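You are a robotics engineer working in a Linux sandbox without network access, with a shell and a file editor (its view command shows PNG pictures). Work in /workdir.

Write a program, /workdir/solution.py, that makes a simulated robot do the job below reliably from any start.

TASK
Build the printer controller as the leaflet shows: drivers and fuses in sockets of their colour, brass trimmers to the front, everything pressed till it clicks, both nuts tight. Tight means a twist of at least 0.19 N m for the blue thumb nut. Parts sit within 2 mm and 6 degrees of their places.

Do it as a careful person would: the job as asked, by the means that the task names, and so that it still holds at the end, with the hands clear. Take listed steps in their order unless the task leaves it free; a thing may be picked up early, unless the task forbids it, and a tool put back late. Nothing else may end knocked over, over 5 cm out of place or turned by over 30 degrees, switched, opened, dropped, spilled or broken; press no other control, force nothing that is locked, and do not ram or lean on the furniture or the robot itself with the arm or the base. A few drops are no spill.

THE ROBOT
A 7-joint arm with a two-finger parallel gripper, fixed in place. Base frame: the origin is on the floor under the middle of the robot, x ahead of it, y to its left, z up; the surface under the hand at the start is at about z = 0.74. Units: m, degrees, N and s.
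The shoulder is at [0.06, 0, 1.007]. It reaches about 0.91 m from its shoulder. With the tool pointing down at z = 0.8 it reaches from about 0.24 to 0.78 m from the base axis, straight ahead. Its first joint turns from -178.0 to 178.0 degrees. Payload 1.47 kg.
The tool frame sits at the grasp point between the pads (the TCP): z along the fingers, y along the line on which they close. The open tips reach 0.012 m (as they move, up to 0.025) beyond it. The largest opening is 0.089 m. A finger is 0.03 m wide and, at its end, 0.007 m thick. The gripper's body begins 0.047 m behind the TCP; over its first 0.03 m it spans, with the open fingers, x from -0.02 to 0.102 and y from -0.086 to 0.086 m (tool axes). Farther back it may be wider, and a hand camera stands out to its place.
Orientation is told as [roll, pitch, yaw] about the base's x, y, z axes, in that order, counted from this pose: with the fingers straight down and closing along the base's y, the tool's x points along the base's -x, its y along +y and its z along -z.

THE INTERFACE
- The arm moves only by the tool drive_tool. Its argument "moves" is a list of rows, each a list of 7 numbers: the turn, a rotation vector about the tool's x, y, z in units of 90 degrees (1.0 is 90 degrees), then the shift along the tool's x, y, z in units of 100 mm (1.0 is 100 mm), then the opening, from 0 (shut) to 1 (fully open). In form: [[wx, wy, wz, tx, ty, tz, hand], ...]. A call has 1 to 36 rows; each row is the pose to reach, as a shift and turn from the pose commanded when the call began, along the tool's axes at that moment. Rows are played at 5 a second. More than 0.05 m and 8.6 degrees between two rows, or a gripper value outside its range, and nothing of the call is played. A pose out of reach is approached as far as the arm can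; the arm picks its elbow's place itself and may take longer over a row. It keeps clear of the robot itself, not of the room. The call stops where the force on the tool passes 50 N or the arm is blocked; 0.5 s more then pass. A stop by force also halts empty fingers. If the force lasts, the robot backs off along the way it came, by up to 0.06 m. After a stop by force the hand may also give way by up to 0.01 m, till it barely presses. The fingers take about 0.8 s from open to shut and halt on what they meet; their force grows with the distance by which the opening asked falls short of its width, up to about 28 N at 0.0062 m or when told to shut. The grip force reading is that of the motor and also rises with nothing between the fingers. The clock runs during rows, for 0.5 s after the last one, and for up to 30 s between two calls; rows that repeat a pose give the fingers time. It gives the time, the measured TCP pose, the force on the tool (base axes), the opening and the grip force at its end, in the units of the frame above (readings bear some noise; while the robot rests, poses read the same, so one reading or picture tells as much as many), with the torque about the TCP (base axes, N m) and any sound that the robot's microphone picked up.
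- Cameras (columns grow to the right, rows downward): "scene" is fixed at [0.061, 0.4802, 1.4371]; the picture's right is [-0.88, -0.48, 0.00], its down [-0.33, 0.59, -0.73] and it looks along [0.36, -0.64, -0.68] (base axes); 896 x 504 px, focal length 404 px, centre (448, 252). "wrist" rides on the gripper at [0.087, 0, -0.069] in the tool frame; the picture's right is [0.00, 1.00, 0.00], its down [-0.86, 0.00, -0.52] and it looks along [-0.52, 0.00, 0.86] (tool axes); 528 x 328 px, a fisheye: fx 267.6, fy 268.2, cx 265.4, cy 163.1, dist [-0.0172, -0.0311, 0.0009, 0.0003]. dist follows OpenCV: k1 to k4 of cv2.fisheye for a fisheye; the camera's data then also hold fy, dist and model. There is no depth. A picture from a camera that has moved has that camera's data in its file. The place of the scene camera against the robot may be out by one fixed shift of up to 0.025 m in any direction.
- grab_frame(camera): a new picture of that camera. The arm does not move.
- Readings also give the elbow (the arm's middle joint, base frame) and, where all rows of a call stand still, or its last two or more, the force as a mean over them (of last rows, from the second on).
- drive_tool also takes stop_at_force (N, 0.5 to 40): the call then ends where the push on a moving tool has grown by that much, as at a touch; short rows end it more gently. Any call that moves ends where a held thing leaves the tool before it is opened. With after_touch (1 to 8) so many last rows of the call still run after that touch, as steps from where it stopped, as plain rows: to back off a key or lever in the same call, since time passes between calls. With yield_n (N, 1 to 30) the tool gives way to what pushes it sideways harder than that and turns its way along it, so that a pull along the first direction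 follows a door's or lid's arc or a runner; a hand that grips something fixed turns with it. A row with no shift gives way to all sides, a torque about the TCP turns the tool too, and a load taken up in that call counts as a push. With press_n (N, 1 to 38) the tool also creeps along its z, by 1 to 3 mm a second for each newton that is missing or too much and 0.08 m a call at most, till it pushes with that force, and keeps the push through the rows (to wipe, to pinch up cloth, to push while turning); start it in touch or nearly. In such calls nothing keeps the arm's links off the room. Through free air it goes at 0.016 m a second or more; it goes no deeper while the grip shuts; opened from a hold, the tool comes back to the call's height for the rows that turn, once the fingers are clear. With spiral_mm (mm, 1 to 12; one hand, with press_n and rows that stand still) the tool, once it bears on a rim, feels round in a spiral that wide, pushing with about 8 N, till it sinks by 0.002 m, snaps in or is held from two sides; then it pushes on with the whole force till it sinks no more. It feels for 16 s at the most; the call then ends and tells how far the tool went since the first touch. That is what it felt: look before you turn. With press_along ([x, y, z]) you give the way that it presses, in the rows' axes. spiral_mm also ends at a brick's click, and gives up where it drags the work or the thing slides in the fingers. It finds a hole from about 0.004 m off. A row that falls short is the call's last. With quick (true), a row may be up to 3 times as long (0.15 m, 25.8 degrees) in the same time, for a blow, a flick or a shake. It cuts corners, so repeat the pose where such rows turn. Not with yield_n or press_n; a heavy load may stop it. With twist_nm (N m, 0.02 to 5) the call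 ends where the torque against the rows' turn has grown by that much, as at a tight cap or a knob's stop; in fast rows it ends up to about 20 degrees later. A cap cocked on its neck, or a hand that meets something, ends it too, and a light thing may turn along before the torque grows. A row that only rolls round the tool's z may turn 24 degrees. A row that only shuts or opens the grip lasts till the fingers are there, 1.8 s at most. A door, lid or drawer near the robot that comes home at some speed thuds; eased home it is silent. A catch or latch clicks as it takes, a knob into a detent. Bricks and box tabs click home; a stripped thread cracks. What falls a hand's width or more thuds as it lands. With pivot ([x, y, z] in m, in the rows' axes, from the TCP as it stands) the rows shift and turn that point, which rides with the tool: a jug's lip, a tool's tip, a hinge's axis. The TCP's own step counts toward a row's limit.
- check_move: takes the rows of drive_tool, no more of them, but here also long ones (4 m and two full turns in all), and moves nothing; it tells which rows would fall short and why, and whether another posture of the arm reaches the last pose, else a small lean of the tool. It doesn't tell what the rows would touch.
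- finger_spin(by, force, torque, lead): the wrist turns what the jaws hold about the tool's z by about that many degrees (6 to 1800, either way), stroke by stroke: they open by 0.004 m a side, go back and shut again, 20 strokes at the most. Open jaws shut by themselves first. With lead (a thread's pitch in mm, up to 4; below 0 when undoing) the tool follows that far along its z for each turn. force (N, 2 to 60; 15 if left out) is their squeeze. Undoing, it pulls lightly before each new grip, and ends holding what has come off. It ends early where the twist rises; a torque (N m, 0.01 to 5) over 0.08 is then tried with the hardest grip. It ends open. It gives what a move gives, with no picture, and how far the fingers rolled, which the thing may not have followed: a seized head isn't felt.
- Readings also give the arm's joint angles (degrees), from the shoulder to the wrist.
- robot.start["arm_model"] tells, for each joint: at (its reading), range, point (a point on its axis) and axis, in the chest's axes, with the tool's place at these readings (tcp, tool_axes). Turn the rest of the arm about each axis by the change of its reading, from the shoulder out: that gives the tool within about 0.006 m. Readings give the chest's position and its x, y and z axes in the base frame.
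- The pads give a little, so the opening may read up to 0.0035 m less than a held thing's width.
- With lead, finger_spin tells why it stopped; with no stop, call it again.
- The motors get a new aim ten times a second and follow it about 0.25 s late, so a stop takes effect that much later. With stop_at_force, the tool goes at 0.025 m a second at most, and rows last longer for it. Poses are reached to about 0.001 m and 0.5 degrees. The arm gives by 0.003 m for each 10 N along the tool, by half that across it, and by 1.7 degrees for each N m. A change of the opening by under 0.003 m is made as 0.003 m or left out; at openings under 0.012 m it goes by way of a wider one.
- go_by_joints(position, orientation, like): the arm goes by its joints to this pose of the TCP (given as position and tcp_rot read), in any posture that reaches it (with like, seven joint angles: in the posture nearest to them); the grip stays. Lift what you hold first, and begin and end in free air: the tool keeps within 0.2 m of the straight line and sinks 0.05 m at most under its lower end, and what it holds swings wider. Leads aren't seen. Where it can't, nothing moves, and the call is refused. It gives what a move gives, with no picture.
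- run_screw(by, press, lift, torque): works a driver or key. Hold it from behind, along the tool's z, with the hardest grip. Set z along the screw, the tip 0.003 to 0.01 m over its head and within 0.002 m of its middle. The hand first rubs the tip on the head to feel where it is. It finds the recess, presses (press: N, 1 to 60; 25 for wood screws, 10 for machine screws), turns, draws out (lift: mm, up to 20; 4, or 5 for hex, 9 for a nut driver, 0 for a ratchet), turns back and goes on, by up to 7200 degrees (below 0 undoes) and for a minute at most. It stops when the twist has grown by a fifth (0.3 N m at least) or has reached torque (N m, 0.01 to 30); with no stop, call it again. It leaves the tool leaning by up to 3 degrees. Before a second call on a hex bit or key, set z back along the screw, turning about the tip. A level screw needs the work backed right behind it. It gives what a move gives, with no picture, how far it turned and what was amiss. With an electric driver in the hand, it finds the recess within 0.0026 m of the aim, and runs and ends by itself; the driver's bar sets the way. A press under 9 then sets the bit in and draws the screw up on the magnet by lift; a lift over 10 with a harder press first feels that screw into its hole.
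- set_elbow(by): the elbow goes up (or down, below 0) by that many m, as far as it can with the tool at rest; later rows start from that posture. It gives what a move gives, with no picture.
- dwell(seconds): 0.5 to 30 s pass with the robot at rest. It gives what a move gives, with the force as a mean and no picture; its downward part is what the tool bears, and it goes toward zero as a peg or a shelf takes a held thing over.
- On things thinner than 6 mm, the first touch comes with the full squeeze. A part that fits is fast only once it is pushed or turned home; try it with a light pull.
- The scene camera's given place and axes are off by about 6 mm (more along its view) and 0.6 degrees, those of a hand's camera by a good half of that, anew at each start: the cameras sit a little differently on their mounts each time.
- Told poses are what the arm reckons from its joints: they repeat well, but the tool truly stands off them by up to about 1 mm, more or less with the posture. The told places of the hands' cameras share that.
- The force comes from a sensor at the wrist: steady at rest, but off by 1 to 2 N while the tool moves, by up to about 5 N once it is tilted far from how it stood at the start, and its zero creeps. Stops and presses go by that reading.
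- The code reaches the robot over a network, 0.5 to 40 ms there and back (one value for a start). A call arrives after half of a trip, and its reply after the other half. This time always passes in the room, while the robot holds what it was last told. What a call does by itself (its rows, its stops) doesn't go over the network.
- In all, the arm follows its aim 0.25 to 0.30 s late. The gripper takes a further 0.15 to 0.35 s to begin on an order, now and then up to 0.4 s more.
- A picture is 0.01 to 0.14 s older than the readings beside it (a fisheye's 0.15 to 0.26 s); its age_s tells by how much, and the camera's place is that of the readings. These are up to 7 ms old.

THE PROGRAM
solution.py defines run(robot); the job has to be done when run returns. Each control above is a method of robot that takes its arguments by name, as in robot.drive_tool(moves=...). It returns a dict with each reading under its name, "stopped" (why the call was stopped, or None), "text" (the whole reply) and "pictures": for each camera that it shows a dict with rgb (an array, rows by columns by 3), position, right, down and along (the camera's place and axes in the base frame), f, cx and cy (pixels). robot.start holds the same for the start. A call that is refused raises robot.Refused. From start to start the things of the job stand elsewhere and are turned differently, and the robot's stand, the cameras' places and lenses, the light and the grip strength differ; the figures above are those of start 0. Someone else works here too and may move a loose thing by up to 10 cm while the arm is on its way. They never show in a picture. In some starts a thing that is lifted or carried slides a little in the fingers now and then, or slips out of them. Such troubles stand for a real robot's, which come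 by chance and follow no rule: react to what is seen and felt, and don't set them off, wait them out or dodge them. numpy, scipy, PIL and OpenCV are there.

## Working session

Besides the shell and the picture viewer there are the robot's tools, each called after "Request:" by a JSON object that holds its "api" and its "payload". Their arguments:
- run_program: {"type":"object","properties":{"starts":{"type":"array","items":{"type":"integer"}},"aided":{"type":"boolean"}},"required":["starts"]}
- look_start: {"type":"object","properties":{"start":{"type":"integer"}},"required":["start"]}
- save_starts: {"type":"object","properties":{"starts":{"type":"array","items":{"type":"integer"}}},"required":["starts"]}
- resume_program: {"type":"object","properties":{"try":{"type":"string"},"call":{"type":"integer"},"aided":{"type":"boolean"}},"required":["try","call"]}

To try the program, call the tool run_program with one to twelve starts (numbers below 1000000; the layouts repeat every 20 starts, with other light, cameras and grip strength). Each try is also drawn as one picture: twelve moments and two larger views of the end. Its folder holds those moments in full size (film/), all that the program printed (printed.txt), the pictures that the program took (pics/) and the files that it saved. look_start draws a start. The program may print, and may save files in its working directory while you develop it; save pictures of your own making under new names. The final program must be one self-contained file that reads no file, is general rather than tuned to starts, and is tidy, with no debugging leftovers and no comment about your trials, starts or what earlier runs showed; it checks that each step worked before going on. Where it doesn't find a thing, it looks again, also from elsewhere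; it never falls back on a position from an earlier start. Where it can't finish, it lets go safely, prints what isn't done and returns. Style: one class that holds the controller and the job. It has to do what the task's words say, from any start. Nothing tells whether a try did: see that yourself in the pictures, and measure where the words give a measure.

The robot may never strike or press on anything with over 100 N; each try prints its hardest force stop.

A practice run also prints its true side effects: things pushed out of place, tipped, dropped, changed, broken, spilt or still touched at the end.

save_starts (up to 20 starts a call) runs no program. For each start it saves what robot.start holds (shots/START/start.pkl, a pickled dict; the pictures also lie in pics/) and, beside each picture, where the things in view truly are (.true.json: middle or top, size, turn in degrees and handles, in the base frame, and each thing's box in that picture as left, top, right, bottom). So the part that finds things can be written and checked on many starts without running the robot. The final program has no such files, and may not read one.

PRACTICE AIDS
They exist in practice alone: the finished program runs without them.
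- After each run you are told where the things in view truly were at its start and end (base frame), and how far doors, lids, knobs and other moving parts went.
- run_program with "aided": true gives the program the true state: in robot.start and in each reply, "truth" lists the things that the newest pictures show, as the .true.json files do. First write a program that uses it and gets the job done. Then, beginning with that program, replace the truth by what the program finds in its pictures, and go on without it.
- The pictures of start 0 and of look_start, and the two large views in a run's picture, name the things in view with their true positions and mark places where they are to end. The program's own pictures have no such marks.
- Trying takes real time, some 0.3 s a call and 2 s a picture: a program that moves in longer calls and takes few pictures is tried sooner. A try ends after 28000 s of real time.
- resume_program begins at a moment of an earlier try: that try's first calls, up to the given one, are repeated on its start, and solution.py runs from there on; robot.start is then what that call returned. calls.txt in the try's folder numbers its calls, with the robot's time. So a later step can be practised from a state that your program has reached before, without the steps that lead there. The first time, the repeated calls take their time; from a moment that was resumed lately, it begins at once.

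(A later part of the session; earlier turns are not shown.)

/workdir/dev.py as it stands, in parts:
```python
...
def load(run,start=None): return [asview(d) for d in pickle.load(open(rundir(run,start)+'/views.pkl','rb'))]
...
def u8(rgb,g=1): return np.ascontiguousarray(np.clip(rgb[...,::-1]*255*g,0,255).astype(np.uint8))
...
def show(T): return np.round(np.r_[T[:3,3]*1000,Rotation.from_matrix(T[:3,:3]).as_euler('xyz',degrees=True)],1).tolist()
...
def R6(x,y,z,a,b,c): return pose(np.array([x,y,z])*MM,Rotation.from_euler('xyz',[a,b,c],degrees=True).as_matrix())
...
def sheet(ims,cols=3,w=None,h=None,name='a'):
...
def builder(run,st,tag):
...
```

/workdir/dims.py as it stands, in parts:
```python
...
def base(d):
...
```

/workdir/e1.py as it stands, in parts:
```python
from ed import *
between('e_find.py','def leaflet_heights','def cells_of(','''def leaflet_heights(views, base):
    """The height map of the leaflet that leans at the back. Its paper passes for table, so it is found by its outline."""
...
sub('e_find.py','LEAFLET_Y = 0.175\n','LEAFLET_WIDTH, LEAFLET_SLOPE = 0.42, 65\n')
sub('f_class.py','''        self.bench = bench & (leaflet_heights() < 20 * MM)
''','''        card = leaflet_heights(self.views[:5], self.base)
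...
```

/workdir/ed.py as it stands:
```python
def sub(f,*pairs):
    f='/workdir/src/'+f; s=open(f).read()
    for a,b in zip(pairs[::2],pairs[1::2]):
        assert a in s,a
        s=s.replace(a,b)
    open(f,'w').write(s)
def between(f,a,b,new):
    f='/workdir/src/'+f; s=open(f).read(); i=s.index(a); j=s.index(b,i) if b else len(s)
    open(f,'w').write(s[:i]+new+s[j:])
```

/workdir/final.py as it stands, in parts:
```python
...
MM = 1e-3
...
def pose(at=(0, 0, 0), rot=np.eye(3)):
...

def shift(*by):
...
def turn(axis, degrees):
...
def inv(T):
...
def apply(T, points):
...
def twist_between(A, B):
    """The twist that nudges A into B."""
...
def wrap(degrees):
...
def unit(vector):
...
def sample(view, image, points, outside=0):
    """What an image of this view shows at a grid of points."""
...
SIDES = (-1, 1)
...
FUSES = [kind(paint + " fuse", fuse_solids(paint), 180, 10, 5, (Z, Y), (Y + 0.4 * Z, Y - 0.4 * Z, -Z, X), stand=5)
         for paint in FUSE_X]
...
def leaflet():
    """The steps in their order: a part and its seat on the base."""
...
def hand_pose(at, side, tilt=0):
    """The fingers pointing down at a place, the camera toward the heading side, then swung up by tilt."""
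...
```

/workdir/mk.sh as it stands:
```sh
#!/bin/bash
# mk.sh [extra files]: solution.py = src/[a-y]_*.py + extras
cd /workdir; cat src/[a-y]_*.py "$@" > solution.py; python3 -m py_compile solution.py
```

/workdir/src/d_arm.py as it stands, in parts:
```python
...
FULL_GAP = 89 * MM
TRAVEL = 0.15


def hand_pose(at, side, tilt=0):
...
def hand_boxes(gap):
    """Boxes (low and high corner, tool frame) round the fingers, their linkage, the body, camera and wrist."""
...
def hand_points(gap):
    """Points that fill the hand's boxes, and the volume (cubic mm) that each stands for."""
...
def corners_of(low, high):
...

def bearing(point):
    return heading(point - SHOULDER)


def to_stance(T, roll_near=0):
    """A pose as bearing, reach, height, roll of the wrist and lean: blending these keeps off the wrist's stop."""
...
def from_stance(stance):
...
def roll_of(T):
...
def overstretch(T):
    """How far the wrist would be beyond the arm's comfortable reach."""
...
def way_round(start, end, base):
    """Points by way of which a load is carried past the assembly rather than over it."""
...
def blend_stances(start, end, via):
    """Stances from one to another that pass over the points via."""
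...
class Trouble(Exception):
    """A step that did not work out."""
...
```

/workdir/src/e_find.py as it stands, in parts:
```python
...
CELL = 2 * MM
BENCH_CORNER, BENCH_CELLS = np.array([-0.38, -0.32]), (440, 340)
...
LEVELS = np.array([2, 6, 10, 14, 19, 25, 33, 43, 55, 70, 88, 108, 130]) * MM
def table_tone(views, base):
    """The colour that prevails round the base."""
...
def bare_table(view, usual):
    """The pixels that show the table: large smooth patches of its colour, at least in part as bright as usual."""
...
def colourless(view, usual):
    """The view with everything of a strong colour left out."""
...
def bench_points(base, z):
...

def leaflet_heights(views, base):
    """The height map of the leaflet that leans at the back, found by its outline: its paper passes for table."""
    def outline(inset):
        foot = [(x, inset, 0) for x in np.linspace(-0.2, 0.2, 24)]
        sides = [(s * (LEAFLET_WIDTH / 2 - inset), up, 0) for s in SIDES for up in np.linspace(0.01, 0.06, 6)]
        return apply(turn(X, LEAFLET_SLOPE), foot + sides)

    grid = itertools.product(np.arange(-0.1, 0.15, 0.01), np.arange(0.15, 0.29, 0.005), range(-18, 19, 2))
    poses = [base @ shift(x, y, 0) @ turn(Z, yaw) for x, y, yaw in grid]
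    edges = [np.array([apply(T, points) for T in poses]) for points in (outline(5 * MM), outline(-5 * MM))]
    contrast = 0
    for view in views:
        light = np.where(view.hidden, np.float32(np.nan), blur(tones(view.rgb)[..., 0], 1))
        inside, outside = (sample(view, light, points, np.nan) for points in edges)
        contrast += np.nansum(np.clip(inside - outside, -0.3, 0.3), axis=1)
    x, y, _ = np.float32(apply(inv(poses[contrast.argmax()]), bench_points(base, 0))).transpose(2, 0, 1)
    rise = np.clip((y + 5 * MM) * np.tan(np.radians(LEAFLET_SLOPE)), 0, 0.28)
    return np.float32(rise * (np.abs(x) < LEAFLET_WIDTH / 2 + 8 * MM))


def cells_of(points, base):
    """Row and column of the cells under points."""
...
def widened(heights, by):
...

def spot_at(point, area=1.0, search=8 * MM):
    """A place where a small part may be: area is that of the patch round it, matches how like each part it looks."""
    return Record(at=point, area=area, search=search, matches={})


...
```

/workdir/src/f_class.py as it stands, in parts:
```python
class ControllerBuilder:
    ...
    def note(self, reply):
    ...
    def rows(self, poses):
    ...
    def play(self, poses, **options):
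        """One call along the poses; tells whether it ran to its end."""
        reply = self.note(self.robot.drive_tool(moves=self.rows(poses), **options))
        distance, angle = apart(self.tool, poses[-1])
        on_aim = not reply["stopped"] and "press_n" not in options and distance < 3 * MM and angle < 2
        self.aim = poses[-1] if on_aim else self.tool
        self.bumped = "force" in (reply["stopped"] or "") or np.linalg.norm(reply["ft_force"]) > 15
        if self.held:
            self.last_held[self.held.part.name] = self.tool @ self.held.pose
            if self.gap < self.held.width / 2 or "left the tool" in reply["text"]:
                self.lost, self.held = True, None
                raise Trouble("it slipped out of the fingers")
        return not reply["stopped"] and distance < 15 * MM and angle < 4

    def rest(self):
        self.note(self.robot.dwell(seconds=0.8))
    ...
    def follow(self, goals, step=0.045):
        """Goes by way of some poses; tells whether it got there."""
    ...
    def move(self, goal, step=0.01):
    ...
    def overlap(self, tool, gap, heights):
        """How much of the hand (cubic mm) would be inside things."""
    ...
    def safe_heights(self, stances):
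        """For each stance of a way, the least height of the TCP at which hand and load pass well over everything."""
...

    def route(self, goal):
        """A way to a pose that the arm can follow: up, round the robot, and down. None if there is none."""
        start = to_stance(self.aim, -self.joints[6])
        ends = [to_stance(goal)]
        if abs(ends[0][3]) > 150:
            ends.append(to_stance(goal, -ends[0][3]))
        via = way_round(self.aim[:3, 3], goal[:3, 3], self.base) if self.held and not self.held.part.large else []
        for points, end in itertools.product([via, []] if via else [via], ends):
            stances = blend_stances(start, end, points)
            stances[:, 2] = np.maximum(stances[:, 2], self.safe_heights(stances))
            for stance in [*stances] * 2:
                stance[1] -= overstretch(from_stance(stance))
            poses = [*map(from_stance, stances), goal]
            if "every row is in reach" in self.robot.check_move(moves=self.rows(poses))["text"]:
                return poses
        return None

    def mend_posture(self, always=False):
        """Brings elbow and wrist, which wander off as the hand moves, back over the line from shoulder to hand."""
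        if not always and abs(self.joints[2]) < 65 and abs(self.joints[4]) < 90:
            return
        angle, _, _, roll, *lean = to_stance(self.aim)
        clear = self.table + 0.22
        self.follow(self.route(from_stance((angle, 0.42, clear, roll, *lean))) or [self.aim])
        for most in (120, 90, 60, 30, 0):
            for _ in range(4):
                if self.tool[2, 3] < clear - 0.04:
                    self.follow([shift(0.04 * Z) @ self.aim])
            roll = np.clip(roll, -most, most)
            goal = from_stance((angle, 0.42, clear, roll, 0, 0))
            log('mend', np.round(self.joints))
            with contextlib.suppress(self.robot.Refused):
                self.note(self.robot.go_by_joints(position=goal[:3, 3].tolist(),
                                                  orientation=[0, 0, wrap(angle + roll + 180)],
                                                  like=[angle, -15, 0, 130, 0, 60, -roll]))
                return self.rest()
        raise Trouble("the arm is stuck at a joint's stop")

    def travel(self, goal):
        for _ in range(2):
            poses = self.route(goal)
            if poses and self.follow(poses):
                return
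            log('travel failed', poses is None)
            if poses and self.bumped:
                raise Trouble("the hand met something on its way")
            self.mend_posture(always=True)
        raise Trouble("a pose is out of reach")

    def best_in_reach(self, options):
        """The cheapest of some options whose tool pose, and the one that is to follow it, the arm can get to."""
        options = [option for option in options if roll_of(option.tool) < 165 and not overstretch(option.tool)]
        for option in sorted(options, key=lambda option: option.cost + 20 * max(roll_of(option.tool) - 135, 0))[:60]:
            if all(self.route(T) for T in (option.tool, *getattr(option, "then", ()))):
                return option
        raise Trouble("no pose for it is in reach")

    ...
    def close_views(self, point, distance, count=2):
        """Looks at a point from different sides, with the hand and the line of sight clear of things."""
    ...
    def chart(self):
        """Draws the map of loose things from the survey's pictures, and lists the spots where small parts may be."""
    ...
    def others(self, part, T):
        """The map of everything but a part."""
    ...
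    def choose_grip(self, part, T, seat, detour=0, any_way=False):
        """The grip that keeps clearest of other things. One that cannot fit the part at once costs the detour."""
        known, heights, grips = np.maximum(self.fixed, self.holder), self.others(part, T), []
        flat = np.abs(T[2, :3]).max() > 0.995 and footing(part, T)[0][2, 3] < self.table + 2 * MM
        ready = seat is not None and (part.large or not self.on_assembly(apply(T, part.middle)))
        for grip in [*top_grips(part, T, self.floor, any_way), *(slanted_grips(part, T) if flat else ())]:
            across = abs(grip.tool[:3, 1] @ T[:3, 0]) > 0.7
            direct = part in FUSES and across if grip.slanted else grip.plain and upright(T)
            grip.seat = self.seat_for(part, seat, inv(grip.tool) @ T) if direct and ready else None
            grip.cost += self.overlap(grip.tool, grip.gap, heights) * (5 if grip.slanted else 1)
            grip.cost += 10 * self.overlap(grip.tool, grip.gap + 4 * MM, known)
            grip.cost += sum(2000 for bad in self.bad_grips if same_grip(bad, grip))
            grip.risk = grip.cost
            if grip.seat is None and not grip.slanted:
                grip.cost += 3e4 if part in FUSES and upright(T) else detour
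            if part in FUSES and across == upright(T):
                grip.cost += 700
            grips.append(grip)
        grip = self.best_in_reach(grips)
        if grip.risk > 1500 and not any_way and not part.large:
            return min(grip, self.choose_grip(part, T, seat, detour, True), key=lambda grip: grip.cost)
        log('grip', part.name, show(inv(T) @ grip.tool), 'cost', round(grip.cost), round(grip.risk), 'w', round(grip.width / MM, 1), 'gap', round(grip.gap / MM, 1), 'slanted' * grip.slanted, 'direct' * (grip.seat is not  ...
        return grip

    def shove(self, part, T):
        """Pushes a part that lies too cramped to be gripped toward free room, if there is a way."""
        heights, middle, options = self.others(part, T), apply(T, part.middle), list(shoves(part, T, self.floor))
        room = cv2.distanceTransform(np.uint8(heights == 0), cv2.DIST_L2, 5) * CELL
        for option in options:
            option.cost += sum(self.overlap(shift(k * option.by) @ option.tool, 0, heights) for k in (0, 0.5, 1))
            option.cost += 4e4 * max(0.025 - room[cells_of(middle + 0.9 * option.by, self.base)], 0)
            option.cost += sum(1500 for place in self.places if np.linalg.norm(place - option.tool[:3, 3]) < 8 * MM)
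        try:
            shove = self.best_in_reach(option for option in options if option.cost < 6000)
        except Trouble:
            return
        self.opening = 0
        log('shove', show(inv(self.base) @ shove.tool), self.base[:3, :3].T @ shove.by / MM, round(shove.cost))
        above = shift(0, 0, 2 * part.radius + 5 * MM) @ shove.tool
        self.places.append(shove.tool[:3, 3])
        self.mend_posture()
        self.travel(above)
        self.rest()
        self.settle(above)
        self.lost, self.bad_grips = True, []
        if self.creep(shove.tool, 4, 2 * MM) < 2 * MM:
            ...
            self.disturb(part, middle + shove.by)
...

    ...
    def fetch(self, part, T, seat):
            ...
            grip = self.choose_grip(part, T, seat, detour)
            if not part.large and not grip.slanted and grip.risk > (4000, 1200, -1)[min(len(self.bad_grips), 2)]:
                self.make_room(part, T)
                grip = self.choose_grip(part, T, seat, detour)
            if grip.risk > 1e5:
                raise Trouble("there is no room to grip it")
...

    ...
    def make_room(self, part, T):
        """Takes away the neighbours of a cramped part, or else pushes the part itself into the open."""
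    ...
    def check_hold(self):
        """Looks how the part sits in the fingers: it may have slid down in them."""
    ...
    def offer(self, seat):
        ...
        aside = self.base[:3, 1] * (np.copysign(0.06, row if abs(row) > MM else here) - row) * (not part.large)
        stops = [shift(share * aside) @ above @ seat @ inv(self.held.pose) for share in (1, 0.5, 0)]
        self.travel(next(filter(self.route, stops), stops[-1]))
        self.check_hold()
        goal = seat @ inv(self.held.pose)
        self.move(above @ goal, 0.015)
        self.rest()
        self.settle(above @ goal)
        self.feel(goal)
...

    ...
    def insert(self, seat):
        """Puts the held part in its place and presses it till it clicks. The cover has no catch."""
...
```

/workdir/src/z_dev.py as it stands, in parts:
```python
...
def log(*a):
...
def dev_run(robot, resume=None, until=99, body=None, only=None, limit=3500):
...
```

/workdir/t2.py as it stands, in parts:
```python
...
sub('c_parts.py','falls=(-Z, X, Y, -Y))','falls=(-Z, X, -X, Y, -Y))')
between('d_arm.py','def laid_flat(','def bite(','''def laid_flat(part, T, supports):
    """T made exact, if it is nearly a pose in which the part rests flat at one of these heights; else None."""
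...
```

```bash
cd /workdir && cat > kin.py <<'E'
from dev import *
from scipy.optimize import least_squares
AM=pickle.load(open('shots/0/start.pkl','rb'))['arm_model']
LIM=np.array(AM['range'])
def fk(q,upto=7):
    T=np.eye(4); pts=[]
    for i in range(upto):
        p=np.array(AM['point'][i]); pts.append(apply(T,p)+[0,0,1.0072])
        T=T@shift(p)@turn(unit(np.array(AM['axis'][i])),q[i]-AM['at'][i])@shift(-p)
    return shift(0,0,1.0072)@T@pose(AM['tcp'],np.array(AM['tool_axes']).T),np.array(pts)
def ik(goal,q0,fix=None):
    def f(q):
        e=twist_between(fk(q)[0],goal); return np.r_[e[:3]*1000,e[3:]*200,(q-q0)*0.002,[] if fix is None else (q[fix[0]]-fix[1])]
    r=least_squares(f,np.clip(q0,LIM[:,0]+.1,LIM[:,1]-.1),bounds=LIM.T)
    return r.x,np.linalg.norm(r.fun[:6])
E
cat > t.py <<'E'
from kin import *
print(show(fk([-60,-10,54,124,-162,-33,-16])[0]))
for x,y in ((381,12),(381,-62),(431,12),(530,40)):
  G=hand_pose((x*MM,y*MM,0.787),180,-30); print(show(G))
  for q0 in ([0,-10,0,124,-162,-33,-16],[0,-10,0,124,0,33,170]):
    for q3 in (-90,-60,-30,0,30,60,90):
        q,e=ik(G,np.array(q0,float),(2,q3))
        if e<1: print('  ',np.round(q),'elbow',np.round(fk(q)[1][3]*1000),'wrist',np.round(fk(q)[1][4]*1000))
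    print()
E
python3 t.py
```

```text
[481.5, 8.0, 958.7, -179.9, 29.9, 179.1]
[381.0, 12.0, 787.0, 180.0, 30.0, 180.0]
   [  63.  -57.  -90.  170. -118.   43. -106.] elbow [  -3. -243. 1167.] wrist [240. -61. 990.]
   [  51.   -9.  -60.  158. -149.    4.  -42.] elbow [  84.  -42. 1301.] wrist [ 306.  -39. 1029.]
   [  27.   -5.  -30.  156. -164.    2.  -20.] elbow [  91.  -14. 1303.] wrist [ 319.  -14. 1036.]
   [   0.   -4.   -0.  156. -172.    2.   -7.] elbow [  92.    0. 1303.] wrist [ 323.    2. 1038.]

   [108. -38. -90. 172.  59. -50. 125.] elbow [ 165. -157. 1237.] wrist [220.  74. 979.]
   [ 68.  -4. -60. 180.  15. -28. 172.] elbow [ 104.  -11. 1301.] wrist [192.  23. 963.]
   [-72.  38.  90. 172.  59. -50. 125.] elbow [ 165. -158. 1237.] wrist [220.  74. 979.]

[381.0, -62.0, 787.0, 180.0, 30.0, 180.0]
   [  61.  -17.  -90.  156. -150.    2.  -64.] elbow [  64. -101. 1287.] wrist [ 287. -130. 1018.]
   [-119.   17.   90.  156. -150.    2.  -64.] elbow [  64. -101. 1287.] wrist [ 287. -130. 1018.]

   [-33.  -5.  30. 159. 137.   6.  42.] elbow [  89.   13. 1303.] wrist [ 307.  -12. 1029.]
   [-92.  90.  91. 165.  62. -82.  76.] elbow [ 102. -295. 1009.] wrist [ 274.   12. 1010.]

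[431.0, 12.0, 787.0, 180.0, 30.0, 180.0]
   [  -0.    4.    0.  146. -171.   -0.   -9.] elbow [ 134.   -0. 1296.] wrist [ 373.   -0. 1038.]
   [ -33.    5.   30.  147. -159.    1.  -25.] elbow [ 132.  -16. 1296.] wrist [ 367.  -20. 1035.]
   [ -67.    7.   60.  149. -145.    3.  -45.] elbow [ 126.  -41. 1295.] wrist [ 354.  -42. 1028.]

   [-24.   4.  30. 170.  12. -25. 173.] elbow [ 133.   -4. 1296.] wrist [242.  21. 963.]
   [-50.   8.  60. 170.  25. -26. 162.] elbow [ 137.  -22. 1294.] wrist [245.  36. 965.]

[530.0, 40.0, 787.0, 180.0, 30.0, 180.0]
   [ 68.  87. -90. 134. -64. -76. -70.] elbow [ 220.  250. 1024.] wrist [ 429.  -32. 1014.]
   [  52.   29.  -60.  142.  -67.  -25. -106.] elbow [ 196.  102. 1251.] wrist [389. -33. 990.]
   [  -4.   17.   -0.  132. -123.   -2.  -61.] elbow [ 196.   -9. 1272.] wrist [ 439.  -26. 1019.]
   [ -34.   18.   30.  136. -111.    6.  -79.] elbow [ 187.  -55. 1271.] wrist [ 420.  -35. 1008.]
   [ -63.   29.   60.  139. -107.   19.  -90.] elbow [ 176. -128. 1250.] wrist [ 406.  -36. 1000.]
   [ -86.  118.   89.  147. -132.   95. -129.] elbow [ 129. -254.  868.] wrist [366. -19. 978.]

   [ 10.  15.  -0. 151.  19. -16. 171.] elbow [ 185.   23. 1276.] wrist [342.  52. 963.]
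   [-13.  19.  30. 146.  54. -20. 137.] elbow [ 199.   -4. 1271.] wrist [359.  92. 973.]
   [-38.  32.  60. 140.  72. -34. 111.] elbow [ 228.  -75. 1241.] wrist [383. 111. 987.]
   [-54.  90.  90. 133.  60. -84.  80.] elbow [ 275. -206. 1007.] wrist [ 418.  115. 1007.]
```

```bash
cd /workdir && python3 - <<'E'
import json,collections,glob,re,numpy as np
S=collections.defaultdict(list)
for s in range(20):
    for t in json.load(open(f'shots/{s}/pics/000_scene.true.json'))['things']:
        S[t['name']].append(tuple(np.round(np.array(t['size'])*1000).astype(int)))
for k,v in S.items(): print(k,len(v),v[0])
r=[]
for f in sorted(glob.glob('runs/03[6-9]*/log.txt')):
    for l in open(f):
        m=re.match(r'# grip (.*?) \[.*cost (\d+) (\d+)',l)
        if m: r.append((int(m[3]),f[5:17],m[1]))
a=np.array([x[0] for x in r]); print(len(a),[(t,(a>t).sum()) for t in (100,300,800,1500,4000,10000)])
print([x for x in r if x[0]>1500])
E
```

```text
controller cover 20 (np.int64(230), np.int64(58), np.int64(8))
controller board 20 (np.int64(200), np.int64(58), np.int64(11))
red stepper driver 20 (np.int64(15), np.int64(20), np.int64(12))
green stepper driver 20 (np.int64(15), np.int64(20), np.int64(12))
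purple stepper driver 20 (np.int64(15), np.int64(20), np.int64(12))
white stepper driver 20 (np.int64(15), np.int64(20), np.int64(12))
blue stepper driver 20 (np.int64(15), np.int64(20), np.int64(12))
small heat sink 100 (np.int64(13), np.int64(13), np.int64(12))
radio module 20 (np.int64(20), np.int64(15), np.int64(13))
red fuse 20 (np.int64(19), np.int64(5), np.int64(19))
yellow fuse 20 (np.int64(19), np.int64(5), np.int64(19))
green terminal block 20 (np.int64(21), np.int64(11), np.int64(21))
1079 [(100, np.int64(450)), (300, np.int64(414)), (800, np.int64(162)), (1500, np.int64(52)), (4000, np.int64(34)), (10000, np.int64(11))]
[(15178, '036_start104', 'radio module'), (14064, '036_start104', 'radio module'), (15014, '036_start104', 'radio module'), (3054, '036_start107', 'red fuse'), (2994, '036_start107', 'yellow fuse'), (2640, '036_start107', 'yellow fuse'), (2994, '036_start107', 'yellow fuse'), (1740, '036_start109', 'heat sink'), (1740, '036_start109', 'heat sink'), (29982, '036_start111', 'cover'), (2695, '036_start111', 'thumb nut'), (1560, '036_start113', 'purple driver'), (1869, '036_start113', 'radio module'), (2390, '036_start113', 'cover'), (35573, '036_start116', 'cover'), (40524, '036_start117', 'fan'), (40524, '036_start117', 'fan'), (136412, '036_start117', 'fan'), (138798, '036_start117', 'fan'), (131325, '036_start117', 'fan'), (5480, '036_start118', 'heat sink'), (5088, '036_start118', 'heat sink'), (5391, '036_start118', 'heat sink'), (5533, '037_start126', 'terminal block'), (5533, '037_start126', 'terminal block'), (2926, '038_start120', 'heat sink'), (1562, '038_start132', 'blue driver'), (18835, '038_start139', 'cover'), (5455, '038_start146', 'terminal block'), (5455, '038_start146', 'terminal block'), (4484, '038_start149', 'radio module'),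 (4484, '038_start149', 'radio module'), (5461, '038_start157', 'fan'), (5332, '038_start157', 'fan'), (5518, '038_start157', 'fan'), (5295, '038_start157', 'fan'), (5354, '038_start157', 'fan'), (5354, '038_start157', 'fan'), (5349, '038_start157', 'fan'), (5429, '038_start157', 'fan'), (5385, '038_start157', 'fan'), (5436, '038_start157', 'fan'), (5324, '038_start157', 'fan'), (5341, '038_start157', 'fan'), (2149, '039_start132', 'terminal block'), (7715, '039_start157', 'fan'), (7715, '039_start157', 'fan'), (1726, '039_start162', 'board'), (1523, '039_start167', 'yellow fuse'), (1726, '039_start170', 'heat sink'), (2093, '039_start173', 'yellow fuse'), (2166, '039_start178', 'cover')]
```

```bash
cd /workdir && cp -r src src_bak5 && python3 - <<'E'
from ed import *
sub('e_find.py', '''def leaflet_heights(views, base):''', '''def carved(heights, views, base, usual):
    """A height map less the space through which any of these views sees the table."""
    masks, left = [np.float32(bare_table(view, usual)) for view in views], np.zeros_like(heights)
    for z, above in zip(LEVELS, np.r_[LEVELS[1:], 0.2]):
        points = bench_points(base, z)
        bare = np.any([sample(view, mask, points) > 0.99 for view, mask in zip(views, masks)], axis=0)
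        left[~bare & (left > z - 20 * MM)] = (z + above) / 2
    return np.minimum(heights, widened(left, 2 * MM))


def leaflet_heights(views, base):''')
sub('f_class.py', '''    def shove(self, part, T):''', '''    def look_round(self, part, T):
        """Sharpens the map round a part: from afar, things seem wider and taller than they are."""
        views = self.close_views(apply(T, part.middle), 0.16, 4)
        self.loose = np.where(self.bench, carved(self.loose, views, self.base, self.usual), self.loose)

    def shove(self, part, T):''',
'''            grip.cost += 10 * self.overlap(grip.tool, grip.gap + 4 * MM, known)
''','''            grip.cost += 10 * self.overlap(grip.tool, grip.gap + 4 * MM, known)
            grip.cost += 4 * self.overlap(grip.tool, grip.gap, tall) * (not part.large)
''',
'''        known, heights, grips = np.maximum(self.fixed, self.holder), self.others(part, T), []
''','''        known, heights, grips = np.maximum(self.fixed, self.holder), self.others(part, T), []
        tall = heights * (heights > TIPPY)
''',
'''            option.cost += sum(self.overlap(shift(k * option.by) @ option.tool, 0, heights) for k in (0, 0.5, 1))
''','''            for k, (weight, things) in itertools.product((0, 0.5, 1), ((1, heights), (4, heights * (heights > TIPPY)))):
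                option.cost += weight * self.overlap(shift(k * option.by) @ option.tool, 0, things)
''',
'''            if not part.large and not grip.slanted and grip.risk > (4000, 1200, -1)[min(len(self.bad_grips), 2)]:
                self.make_room(part, T)
                grip = self.choose_grip(part, T, seat, detour)
''','''            for remedy in (self.look_round, self.make_room):
                if not part.large and not grip.slanted and grip.risk > (4000, 1200, -1)[min(len(self.bad_grips), 2)]:
                    remedy(part, T)
                    grip = self.choose_grip(part, T, seat, detour)
''')
sub('d_arm.py','TRAVEL = 0.15\n','TRAVEL = 0.15\nTIPPY = 0.06\n')
E
cat > t.py <<'E'
from dev import *
V=load('041',173); b=builder('039',173,11)
b.views=[v for v in V if 'survey' in v.name][:15]; b.usual=table_tone(b.views,b.base)
for v in V: v.bare,v.pale=bare_table(v,b.usual),colourless(v,b.usual)
b.chart(); b.route=lambda T: True
def pic(h,g):
    im=cv2.applyColorMap(np.uint8(np.clip(h/0.13*255,0,255)),cv2.COLORMAP_JET); im[h==0]=0
    r,c=cells_of(np.array([0.3212,-0.3304,0.74]),b.base)
    im=cv2.resize(im,None,fx=4,fy=4,interpolation=0)
    for box in hand_boxes(g.gap)[:11]:
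        P=(apply(inv(b.base)@g.tool,corners_of(*box))[:,:2]-BENCH_CORNER)/CELL*4+2
        cv2.polylines(im,[cv2.convexHull(np.int32(P))],True,(255,255,255))
    return im[4*r-240:4*r+240,4*c-280:4*c+280][::-1]
T=R6(321.2,-330.4,742.5,90,0,94.2); part=FUSES[0]; seat=b.base@leaflet()[11][1]
ims=[pic(b.loose,b.choose_grip(part,T,seat,400))]
b.close_views=lambda *a: V[26:30]
t=time.time(); b.look_round(part,T); print(time.time()-t)
ims.append(pic(b.loose,b.choose_grip(part,T,seat,400))); print(time.time()-t)
ims+=[u8(v.rgb,1.2) for v in V[26:28]]
sheet(ims,2)
E
python3 t.py
```

```text
grip red fuse [2.3, 27.5, 9.5, 90.0, -0.0, -24.0] cost 31689 30589 w 19.0 gap 24.0  
0.5178606510162354
grip red fuse [8.0, 23.6, 9.5, 90.0, -0.0, 0.0] cost 1329 229 w 19.0 gap 29.0  
0.975214958190918
```

View /workdir/v/a.png

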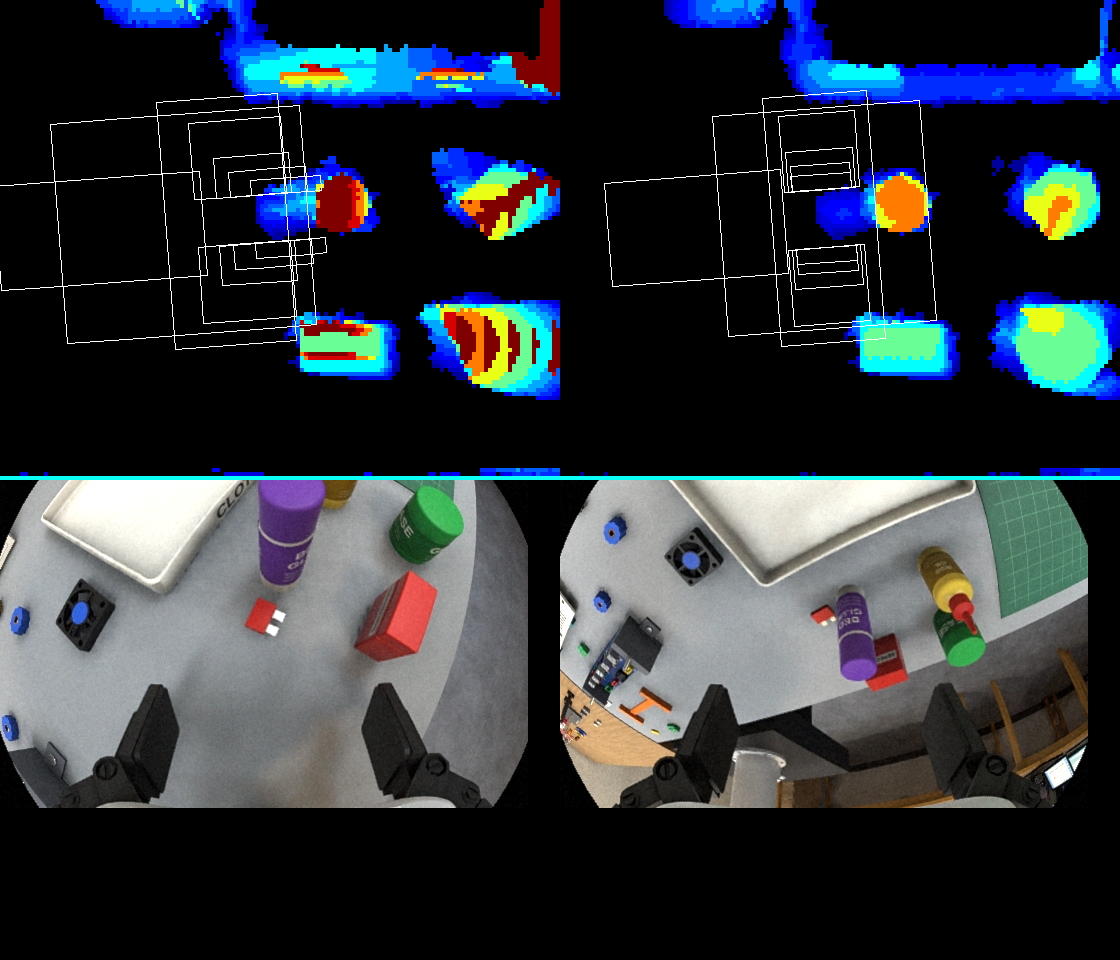

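```bash
cd /workdir && python3 - <<'E'
from ed import *
sub('d_arm.py','TRAVEL = 0.15\nTIPPY = 0.06\n','TRAVEL = 0.15\n',
'''def bearing(point):''','''def angles_of(T):
    """The roll, pitch and yaw by which the robot tells a tool pose."""
    return Rotation.from_matrix(T[:3, :3] @ np.diag([-1, 1, -1])).as_euler("xyz", degrees=True).tolist()


def bearing(point):''')
sub('e_find.py','''def spot_at(point''','''def tippy(heights):
    """The map of the things that are tall enough to be knocked over, with a margin."""
    return widened(heights * (heights > 60 * MM), 4 * MM)


def spot_at(point''')
sub('f_class.py','''        tall = heights * (heights > TIPPY)
''','''        tall = tippy(heights) * (not part.large)
''','''4 * self.overlap(grip.tool, grip.gap, tall) * (not part.large)''','''4 * self.overlap(grip.tool, grip.gap, tall)''',
'''        room = cv2.distanceTransform(np.uint8(heights == 0), cv2.DIST_L2, 5) * CELL
        for option in options:
            for k, (weight, things) in itertools.product((0, 0.5, 1), ((1, heights), (4, heights * (heights > TIPPY)))):
                option.cost += weight * self.overlap(shift(k * option.by) @ option.tool, 0, things)
''','''        room, tall = cv2.distanceTransform(np.uint8(heights == 0), cv2.DIST_L2, 5) * CELL, tippy(heights)
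        for option in options:
            for tool in (shift(share * option.by) @ option.tool for share in (0, 0.5, 1)):
                option.cost += self.overlap(tool, 0, heights) + 4 * self.overlap(tool, 0, tall)
''',
'''            ends.append(to_stance(goal, -ends[0][3]))
''','''            ends.insert(int(abs(ends[0][3] - start[3]) < 325), to_stance(goal, -ends[0][3]))
''',
'''                raise Trouble("it slipped out of the fingers")
''','''                raise Trouble("it slipped out of the fingers")
            if options and "out of reach" in reply["text"] and not self.clicked:
                raise Trouble("the arm is at the end of its reach")
''')
between('f_class.py','    def mend_posture(','    def travel(','''    def rise(self):
        """Takes the hand up to where the arm is free to change its posture; tells the bearing and roll there."""
        angle, _, _, roll, *lean = to_stance(self.aim)
        self.follow(self.route(from_stance((angle, 0.42, self.table + ALOFT, roll, *lean))) or [self.aim])
        for _ in range(4):
            if self.tool[2, 3] < self.table + ALOFT - 0.04:
                self.follow([shift(0.04 * Z) @ self.aim])
        return angle, roll

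    def swing(self, angle, attitude, wrist):
        """Goes by the joints to a roll and lean, with the elbow upright and about these wrist angles, if it can."""
        goal = from_stance((angle, 0.42, self.table + ALOFT, *attitude))
        log('mend', np.round(self.joints), wrist)
        try:
            self.note(self.robot.go_by_joints(position=goal[:3, 3].tolist(), orientation=angles_of(goal),
                                              like=[angle, -15, 0, 130, *wrist]))
        except self.robot.Refused:
            return False
        self.rest()
        return True

    def mend_posture(self, always=False):
        """Brings elbow and wrist, which wander off as the hand moves, back over the line from shoulder to hand."""
        if always or abs(self.joints[2]) >= 65 or abs(self.joints[4]) >= 90:
            angle, roll = self.rise()
            rolls = (np.clip(roll, -most, most) for most in (120, 90, 60, 30, 0))
            if not any(self.swing(angle, (roll, 0, 0), (0, 60, -roll)) for roll in rolls):
                raise Trouble("the arm is stuck at a joint's stop")

    def turn_forearm(self, goal):
        """Takes on the attitude of a pose that leans toward the robot with the camera on that side.
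        The forearm makes most of the half turn: the wrist would leave the elbow no room."""
        _, _, _, roll, *lean = to_stance(goal)
        for _ in range(2):
            angle, _ = self.rise()
            for side in sorted(SIDES, key=lambda side: -side * (self.joints[4] + self.joints[6] / 3)):
                if self.swing(angle, (roll, *lean), (side * 140, -25, wrap(-roll - side * 140))):
                    return
            self.mend_posture(always=True)

''')
sub('d_arm.py','TRAVEL = 0.15\n','TRAVEL, ALOFT = 0.15, 0.22\n')
sub('f_class.py','''        self.travel(next(filter(self.route, stops), stops[-1]))
''','''        if abs(self.held.pose[2, 2]) < 0.93:
            self.turn_forearm(stops[-1])
        self.travel(next(filter(self.route, stops), stops[-1]))
''')
E
cat > t.py <<'E'
from kin import *
Q=[[-29,-6,16,139,-64,71,130],[90,4,-77,131,-56,77,131],[-17,0,14,132,-59,79,132],[51,-35,-92,130,27,63,-113],[-50,-20,29,151,-73,48,123],[-31,-9,4,128,0,61,63]]
pts=hand_points(0.019)[0]
for q in map(np.array,Q):
    T=fk(q)[0]; angle=to_stance(T)[0]
    for roll in (180,160,-160):
      G=from_stance((angle,0.42,0.96,*to_stance(hand_pose((0.4,0,0.8),roll,-30))[3:]))
      for side in sorted(SIDES,key=lambda s:-s*(q[4]+q[6]/3)):
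        g,e=ik(G,np.array([angle,-15,0,130,side*140,-25,wrap(-roll-side*140)],float))
        P=[fk(q+(g-q)*s)[0] for s in np.linspace(0,1,21)]
        print(q,roll,side,np.round(g),round(e,1),'low tcp',round(min(p[2,3] for p in P),3),'low hand',round(min(apply(p,pts)[:,2].min() for p in P),3),'dev',round(max(np.linalg.norm(p[:3,3]-G[:3,3]) for p in P),3),'reach',round(max(to_stance(p)[1] for p in P),3))
E
python3 t.py
```

```text
[-29  -6  16 139 -64  71 130] 180 -1 [ -60.   -6.   18.  124. -175.  -32.   -5.] 0.0 low tcp 0.96 low hand 0.931 dev 0.181 reach 0.56
[-29  -6  16 139 -64  71 130] 180 1 [-20.  -6. -18. 124. 175. -32.   5.] 0.0 low tcp 0.901 low hand 0.871 dev 0.193 reach 0.567
[-29  -6  16 139 -64  71 130] 160 -1 [-122.  -26.   72.  123. -151.  -38.   -5.] 0.0 low tcp 0.96 low hand 0.931 dev 0.189 reach 0.553
[-29  -6  16 139 -64  71 130] 160 1 [-33.  -3.   5. 123. 154. -37.  51.] 0.0 low tcp 0.901 low hand 0.871 dev 0.222 reach 0.576
[-29  -6  16 139 -64  71 130] -160 -1 [ -47.   -3.   -5.  123. -154.  -37.  -51.] 0.0 low tcp 0.96 low hand 0.931 dev 0.158 reach 0.558
[-29  -6  16 139 -64  71 130] -160 1 [ 43. -26. -72. 123. 151. -38.   5.] 0.0 low tcp 0.926 low hand 0.896 dev 0.247 reach 0.564
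[ 90   4 -77 131 -56  77 131] 180 -1 [ -34.   -6.   18.  124. -175.  -32.   -5.] 0.0 low tcp 0.96 low hand 0.931 dev 0.193 reach 0.583
[ 90   4 -77 131 -56  77 131] 180 1 [  7.  -6. -18. 124. 175. -32.   5.] 0.0 low tcp 0.886 low hand 0.858 dev 0.21 reach 0.582
[ 90   4 -77 131 -56  77 131] 160 -1 [ -96.  -26.   72.  123. -151.  -38.   -5.] 0.0 low tcp 0.96 low hand 0.931 dev 0.228 reach 0.572
[ 90   4 -77 131 -56  77 131] 160 1 [ -6.  -3.   5. 123. 154. -37.  51.] 0.0 low tcp 0.887 low hand 0.859 dev 0.235 reach 0.59
[ 90   4 -77 131 -56  77 131] -160 -1 [ -21.   -3.   -5.  123. -154.  -37.  -51.] 0.0 low tcp 0.96 low hand 0.931 dev 0.172 reach 0.581
[ 90   4 -77 131 -56  77 131] -160 1 [ 69. -26. -72. 123. 151. -38.   5.] 0.0 low tcp 0.897 low hand 0.867 dev 0.234 reach 0.588
[-17   0  14 132 -59  79 132] 180 -1 [ -51.   -6.   18.  124. -175.  -32.   -5.] 0.0 low tcp 0.96 low hand 0.931 dev 0.198 reach 0.581
[-17   0  14 132 -59  79 132] 180 1 [-11.  -6. -18. 124. 175. -32.   5.] 0.0 low tcp 0.895 low hand 0.865 dev 0.213 reach 0.58
[-17   0  14 132 -59  79 132] 160 -1 [-113.  -26.   72.  123. -151.  -38.   -5.] 0.0 low tcp 0.96 low hand 0.931 dev 0.212 reach 0.571
[-17   0  14 132 -59  79 132] 160 1 [-23.  -3.   5. 123. 154. -37.  51.] 0.0 low tcp 0.894 low hand 0.866 dev 0.239 reach 0.587
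[-17   0  14 132 -59  79 132] -160 -1 [ -38.   -3.   -5.  123. -154.  -37.  -51.] 0.0 low tcp 0.96 low hand 0.931 dev 0.176 reach 0.579
[-17   0  14 132 -59  79 132] -160 1 [ 52. -26. -72. 123. 151. -38.   5.] 0.0 low tcp 0.921 low hand 0.891 dev 0.262 reach 0.574
[  51  -35  -92  130   27   63 -113] 180 -1 [ -42.   -6.   18.  124. -175.  -32.   -5.] 0.0 low tcp 0.952 low hand 0.923 dev 0.268 reach 0.558
[  51  -35  -92  130   27   63 -113] 180 1 [ -2.  -6. -18. 124. 175. -32.   5.] 0.0 low tcp 0.957 low hand 0.931 dev 0.233 reach 0.569
[  51  -35  -92  130   27   63 -113] 160 -1 [-105.  -26.   72.  123. -151.  -38.   -5.] 0.0 low tcp 0.957 low hand 0.931 dev 0.372 reach 0.521
[  51  -35  -92  130   27   63 -113] 160 1 [-15.  -3.   5. 123. 154. -37.  51.] 0.0 low tcp 0.957 low hand 0.931 dev 0.237 reach 0.566
[  51  -35  -92  130   27   63 -113] -160 -1 [ -30.   -3.   -5.  123. -154.  -37.  -51.] 0.0 low tcp 0.95 low hand 0.919 dev 0.272 reach 0.571
[  51  -35  -92  130   27   63 -113] -160 1 [ 60. -26. -72. 123. 151. -38.   5.] 0.0 low tcp 0.957 low hand 0.931 dev 0.186 reach 0.58
[-50 -20  29 151 -73  48 123] 180 -1 [ -61.   -6.   18.  124. -175.  -32.   -5.] 0.0 low tcp 0.96 low hand 0.93 dev 0.141 reach 0.511
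[-50 -20  29 151 -73  48 123] 180 1 [-21.  -6. -18. 124. 175. -32.   5.] 0.0 low tcp 0.938 low hand 0.905 dev 0.165 reach 0.544
[-50 -20  29 151 -73  48 123] 160 -1 [-124.  -26.   72.  123. -151.  -38.   -5.] 0.0 low tcp 0.96 low hand 0.931 dev 0.131 reach 0.512
[-50 -20  29 151 -73  48 123] 160 1 [-34.  -3.   5. 123. 154. -37.  51.] 0.0 low tcp 0.936 low hand 0.904 dev 0.191 reach 0.557
[-50 -20  29 151 -73  48 123] -160 -1 [ -49.   -3.   -5.  123. -154.  -37.  -51.] 0.0 low tcp 0.96 low hand 0.931 dev 0.124 reach 0.513
[-50 -20  29 151 -73  48 123] -160 1 [ 41. -26. -72. 123. 151. -38.   5.] 0.0 low tcp 0.958 low hand 0.927 dev 0.235 reach 0.543
[-31  -9   4 128   0  61  63] 180 1 [ -7.  -6. -18. 124. 175. -32.   5.] 0.0 low tcp 0.96 low hand 0.931 dev 0.204 reach 0.58
[-31  -9   4 128   0  61  63] 180 -1 [ -47.   -6.   18.  124. -175.  -32.   -5.] 0.0 low tcp 0.96 low hand 0.931 dev 0.204 reach 0.58
[-31  -9   4 128   0  61  63] 160 1 [-20.  -3.   5. 123. 154. -37.  51.] 0.0 low tcp 0.96 low hand 0.931 dev 0.207 reach 0.585
[-31  -9   4 128   0  61  63] 160 -1 [-110.  -26.   72.  123. -151.  -38.   -5.] 0.0 low tcp 0.96 low hand 0.931 dev 0.244 reach 0.571
[-31  -9   4 128   0  61  63] -160 1 [ 55. -26. -72. 123. 151. -38.   5.] 0.0 low tcp 0.96 low hand 0.931 dev 0.249 reach 0.569
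[-31  -9   4 128   0  61  63] -160 -1 [ -34.   -3.   -5.  123. -154.  -37.  -51.] 0.0 low tcp 0.96 low hand 0.931 dev 0.207 reach 0.585
```

```bash
cd /workdir && cat > t.py <<'E'
from kin import *
pts=hand_points(0.019)[0]
print(to_stance(hand_pose((0.4,0,0.8),180,-30)))
for reach,h,lean in ((0.48,0.2,45),(0.48,0.18,30),(0.5,0.2,55),(0.46,0.18,40)):
  print(reach,h,lean)
  for r0 in (90,-120):
    S=from_stance((0,reach,0.74+h,r0,0,-lean))
    q,e=ik(S,np.array([0,-15,0,140,0,10,-r0],float)); print('  start',np.round(q),round(e,1))
    for roll in (180,160,-160):
      G=from_stance((0,reach,0.74+h,roll,0,-lean))
      for side in sorted(SIDES,key=lambda s:-s*(q[4]+q[6]))[:1]:
        g,e=ik(G,np.array([0,-15,0,130,side*135,-10,wrap(-roll-side*135)],float))
        P=[fk(q+(g-q)*s)[0] for s in np.linspace(0,1,21)]
        print('     ',roll,side,np.round(g),round(e,1),'low tcp',round(min(p[2,3] for p in P),3),'low hand',round(min(apply(p,pts)[:,2].min() for p in P),3),'dev',round(max(np.linalg.norm(p[:3,3]-G[:3,3]) for p in P),3),'reach',round(max(to_stance(p)[1] for p in P),3))
E
python3 t.py
```

```text
[   0.      0.34    0.8  -180.      0.    -30.  ]
0.48 0.2 45
  start [ -0. -10.   0. 157.   0. -12. -90.] 0.0
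      180 -1 [  -1.   -4.   -8.  133. -140.   -9.  -47.] 0.0 low tcp 0.94 low hand 0.894 dev 0.08 reach 0.504
      160 -1 [  -1.   -4.   -8.  133. -140.   -9.  -27.] 0.0 low tcp 0.94 low hand 0.893 dev 0.08 reach 0.504
      -160 -1 [  -1.   -4.   -8.  133. -140.   -9.  -67.] 0.0 low tcp 0.94 low hand 0.893 dev 0.08 reach 0.504
  start [ -0. -10.   0. 157.   0. -12. 120.] 0.0
      180 1 [  2.  -4.   7. 133. 140.  -9.  47.] 0.0 low tcp 0.94 low hand 0.894 dev 0.08 reach 0.504
      160 1 [  2.  -4.   7. 133. 140.  -9.  67.] 0.0 low tcp 0.94 low hand 0.893 dev 0.08 reach 0.504
      -160 1 [  2.  -4.   7. 133. 140.  -9.  27.] 0.0 low tcp 0.94 low hand 0.893 dev 0.08 reach 0.504
0.48 0.18 30
  start [ -0.  -9.   0. 148.  -0.  11. -90.] 0.0
      180 -1 [  15.    8.  -17.  115. -173.  -28.   -7.] 0.0 low tcp 0.92 low hand 0.89 dev 0.136 reach 0.554
      160 -1 [  15.    8.  -17.  115. -173.  -28.   13.] 0.0 low tcp 0.92 low hand 0.888 dev 0.136 reach 0.554
      -160 -1 [  15.    8.  -17.  115. -173.  -28.  -27.] 0.0 low tcp 0.92 low hand 0.888 dev 0.136 reach 0.554
  start [ -0.  -9.   0. 148.  -0.  11. 120.] 0.0
      180 1 [-15.   8.  17. 115. 173. -28.   7.] 0.0 low tcp 0.92 low hand 0.887 dev 0.136 reach 0.554
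      160 1 [-15.   8.  17. 115. 173. -28.  27.] 0.0 low tcp 0.92 low hand 0.887 dev 0.136 reach 0.554
      -160 1 [-15.   8.  17. 115. 173. -28. -13.] 0.0 low tcp 0.92 low hand 0.887 dev 0.136 reach 0.554
0.5 0.2 55
  start [  0.  -1.   0. 158.   0. -31. -90.] 0.0
      180 -1 [  21.   -5.  -22.  134. -175.    5.   -7.] 0.0 low tcp 0.892 low hand 0.854 dev 0.145 reach 0.505
      160 -1 [  21.   -5.  -22.  134. -175.    5.   13.] 0.0 low tcp 0.892 low hand 0.858 dev 0.145 reach 0.505
      -160 -1 [  21.   -5.  -22.  134. -175.    5.  -27.] 0.0 low tcp 0.892 low hand 0.854 dev 0.145 reach 0.505
  start [  0.  -1.   0. 158.   0. -31. 120.] 0.0
      180 1 [-21.  -5.  22. 134. 175.   5.   7.] 0.0 low tcp 0.891 low hand 0.854 dev 0.145 reach 0.505
      160 1 [-21.  -5.  22. 134. 175.   5.  27.] 0.0 low tcp 0.891 low hand 0.855 dev 0.145 reach 0.505
      -160 1 [-21.  -5.  22. 134. 175.   5. -13.] 0.0 low tcp 0.891 low hand 0.857 dev 0.145 reach 0.505
0.46 0.18 40
  start [ -0. -12.   0. 159.   0.  -7. -90.] 0.0
      180 -1 [ -27.   -3.   22.  130. -164.  -13.  -19.] 0.0 low tcp 0.918 low hand 0.88 dev 0.101 reach 0.492
      160 -1 [ -27.   -3.   22.  130. -164.  -13.    1.] 0.0 low tcp 0.918 low hand 0.882 dev 0.101 reach 0.492
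      -160 -1 [ -26.   -3.   22.  130. -164.  -13.  -39.] 0.0 low tcp 0.918 low hand 0.88 dev 0.101 reach 0.492
  start [ -0. -12.   0. 159.  -0.  -7. 120.] 0.0
      180 1 [ 27.  -3. -22. 130. 164. -13.  18.] 0.0 low tcp 0.918 low hand 0.88 dev 0.101 reach 0.492
      160 1 [ 27.  -3. -22. 130. 164. -13.  38.] 0.0 low tcp 0.918 low hand 0.88 dev 0.101 reach 0.492
      -160 1 [ 27.  -3. -22. 130. 164. -13.  -2.] 0.0 low tcp 0.918 low hand 0.882 dev 0.101 reach 0.492
```

```bash
cd /workdir && python3 - <<'E'
from ed import *
between('f_class.py','    def route(self, goal):','    def best_in_reach(','''    def route(self, goal, onward=()):
        """A way to a pose that the arm can follow, and go on from through the poses onward: up, round the robot,
        and down. None if there is none."""
        start = to_stance(self.aim, -self.joints[6])
        ends = [to_stance(goal)]
        if abs(ends[0][3]) > 150:
            ends.insert(int(abs(ends[0][3] - start[3]) < 325), to_stance(goal, -ends[0][3]))
        via = way_round(self.aim[:3, 3], goal[:3, 3], self.base) if self.held and not self.held.part.large else []
        for points, end in itertools.product([via, []] if via else [via], ends):
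            stances = blend_stances(start, end, points)
            stances[:, 2] = np.maximum(stances[:, 2], self.safe_heights(stances))
            for stance in [*stances] * 2:
                stance[1] -= overstretch(from_stance(stance))
            poses = [*map(from_stance, stances), goal]
            if "every row is in reach" in self.robot.check_move(moves=self.rows([*poses, *onward]))["text"]:
                return poses
        return None

    def swing(self, stance, wrist):
        """Goes by the joints to a stance, with the elbow upright and about these wrist angles; tells if it could."""
        goal = from_stance(stance)
        log('mend', np.round(self.joints), wrist)
        try:
            self.note(self.robot.go_by_joints(position=goal[:3, 3].tolist(), orientation=angles_of(goal),
                                              like=[stance[0], -15, 0, 130, *wrist]))
        except self.robot.Refused:
            return False
        self.rest()
        return True

    def mend_posture(self, always=False):
        """Brings elbow and wrist, which wander off as the hand moves, back over the line from shoulder to hand."""
        if not always and abs(self.joints[2]) < 65 and abs(self.joints[4]) < 90:
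            return
        angle, _, _, roll, *lean = to_stance(self.aim)
        clear = self.table + 0.22
        self.follow(self.route(from_stance((angle, 0.42, clear, roll, *lean))) or [self.aim])
        for most in (120, 90, 60, 30, 0):
            for _ in range(4):
                if self.tool[2, 3] < clear - 0.04:
                    self.follow([shift(0.04 * Z) @ self.aim])
            roll = np.clip(roll, -most, most)
            if self.swing((angle, 0.42, clear, roll, 0, 0), (0, 60, -roll)):
                return
        raise Trouble("the arm is stuck at a joint's stop")

    def turn_forearm(self):
        """Rolls the camera round to the robot's side by the forearm, with the hand in line with it. Leaning toward
        the robot, the arm has more room like that than with the wrist at its stop."""
        angle, _, _, roll, *_ = to_stance(self.aim)
        place, side = (angle, 0.48, self.table + 0.2), np.copysign(1, -roll)
        self.move(from_stance((*place, roll, 0, -45)), 0.04)
        self.swing((*place, 180, 0, -45), (side * 135, -10, side * 45))
        log('forearm turned', np.round(self.joints))

    def travel(self, *goals, onward=()):
        """Goes to the first of these poses to which there is a route, in another posture if need be."""
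        for first in (True, False):
            poses = next(filter(None, (self.route(goal, onward) for goal in goals)), None)
            if poses and self.follow(poses):
                return
            log('travel failed', poses is None)
            if poses and self.bumped:
                raise Trouble("the hand met something on its way")
            self.mend_posture(always=True)
            if first and roll_of(goals[0]) > 140 and to_stance(goals[0])[5] < -20:
                self.turn_forearm()
        raise Trouble("a pose is out of reach")

''')
sub('d_arm.py','TRAVEL, ALOFT = 0.15, 0.22\n','TRAVEL = 0.15\n')
between('f_class.py','        stops = [shift(share * aside)','        self.check_hold()','''        goal = seat @ inv(self.held.pose)
        beyond = shift(-12 * MM * (Z + unit(goal[:3, 3] * (1, 1, 0)))) @ goal
        self.travel(*(shift(share * aside) @ above @ goal for share in (1, 0.5, 0)), onward=(above @ goal, beyond))
''')
E
cat > x1.py <<'E'
def run(robot):
    def body(b):
        b.travel(hand_pose((0.45, -0.2, 0.95), 0))
        for bx, by, yaw in ((0.423, -0.025, 0), (0.40, 0.05, 0), (0.38, 0.38, 45), (0.35, 0.35, 45)):
          for fx in (-37.5, 37.5):
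            for at, side in (((0.324, -0.128), 59), ((0.5635, -0.118), -91), ((0.37, 0.01), 75), ((0.33, 0.25), -44)):
                b.mend_posture(always=True)
                try:
                    b.travel(hand_pose((*at, 0.9), side, 60))
                except Trouble: log('skip'); continue
                seat = shift(bx, by, 0) @ turn(Z, yaw - 90) @ shift(fx * MM, -0.042, 0.787)
                goal = hand_pose(seat[:3, 3], yaw + 180, -30)
                high = shift(0, 0, 0.09)
                onward = (shift(0, 0, 0.017) @ goal, shift(-12 * MM * (Z + unit(goal[:3, 3] * (1, 1, 0)))) @ goal)
                aside = apply(turn(Z, yaw), (-0.042, 0, 0.017))
                direct = [bool(b.route(shift(s * aside + (1 - s) * 0.017 * Z) @ goal, onward)) for s in (1, 0.5, 0)]
                b.mend_posture(always=True); b.turn_forearm()
                after = [bool(b.route(shift(s * aside + (1 - s) * 0.017 * Z) @ goal, onward)) for s in (1, 0.5, 0)]
                q = np.round(b.joints)
                try: b.travel(high @ goal, onward=onward)
                except Trouble: log('TRAVEL FAILED')
                print(bx, by, fx, at, direct, after, q, np.round(b.joints))
    dev_run(robot, resume=('039_start173', 0), body=body, limit=2000)
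E
./mk.sh src/z_dev.py x1.py; grep "checkpoint 0 " runs/039_start173/log.txt; grep -n "goal = seat" -A3 src/f_class.py
```

```text
# ==== checkpoint 0 call 137 real 143 sim 58
720:        goal = seat @ inv(self.held.pose)
721-        beyond = shift(-12 * MM * (Z + unit(goal[:3, 3] * (1, 1, 0)))) @ goal
722-        self.travel(*(shift(share * aside) @ above @ goal for share in (1, 0.5, 0)), onward=(above @ goal, beyond))
723-        self.check_hold()
724:        goal = seat @ inv(self.held.pose)
725-        self.move(above @ goal, 0.015)
726-        self.rest()
727-        self.settle(above @ goal)
```

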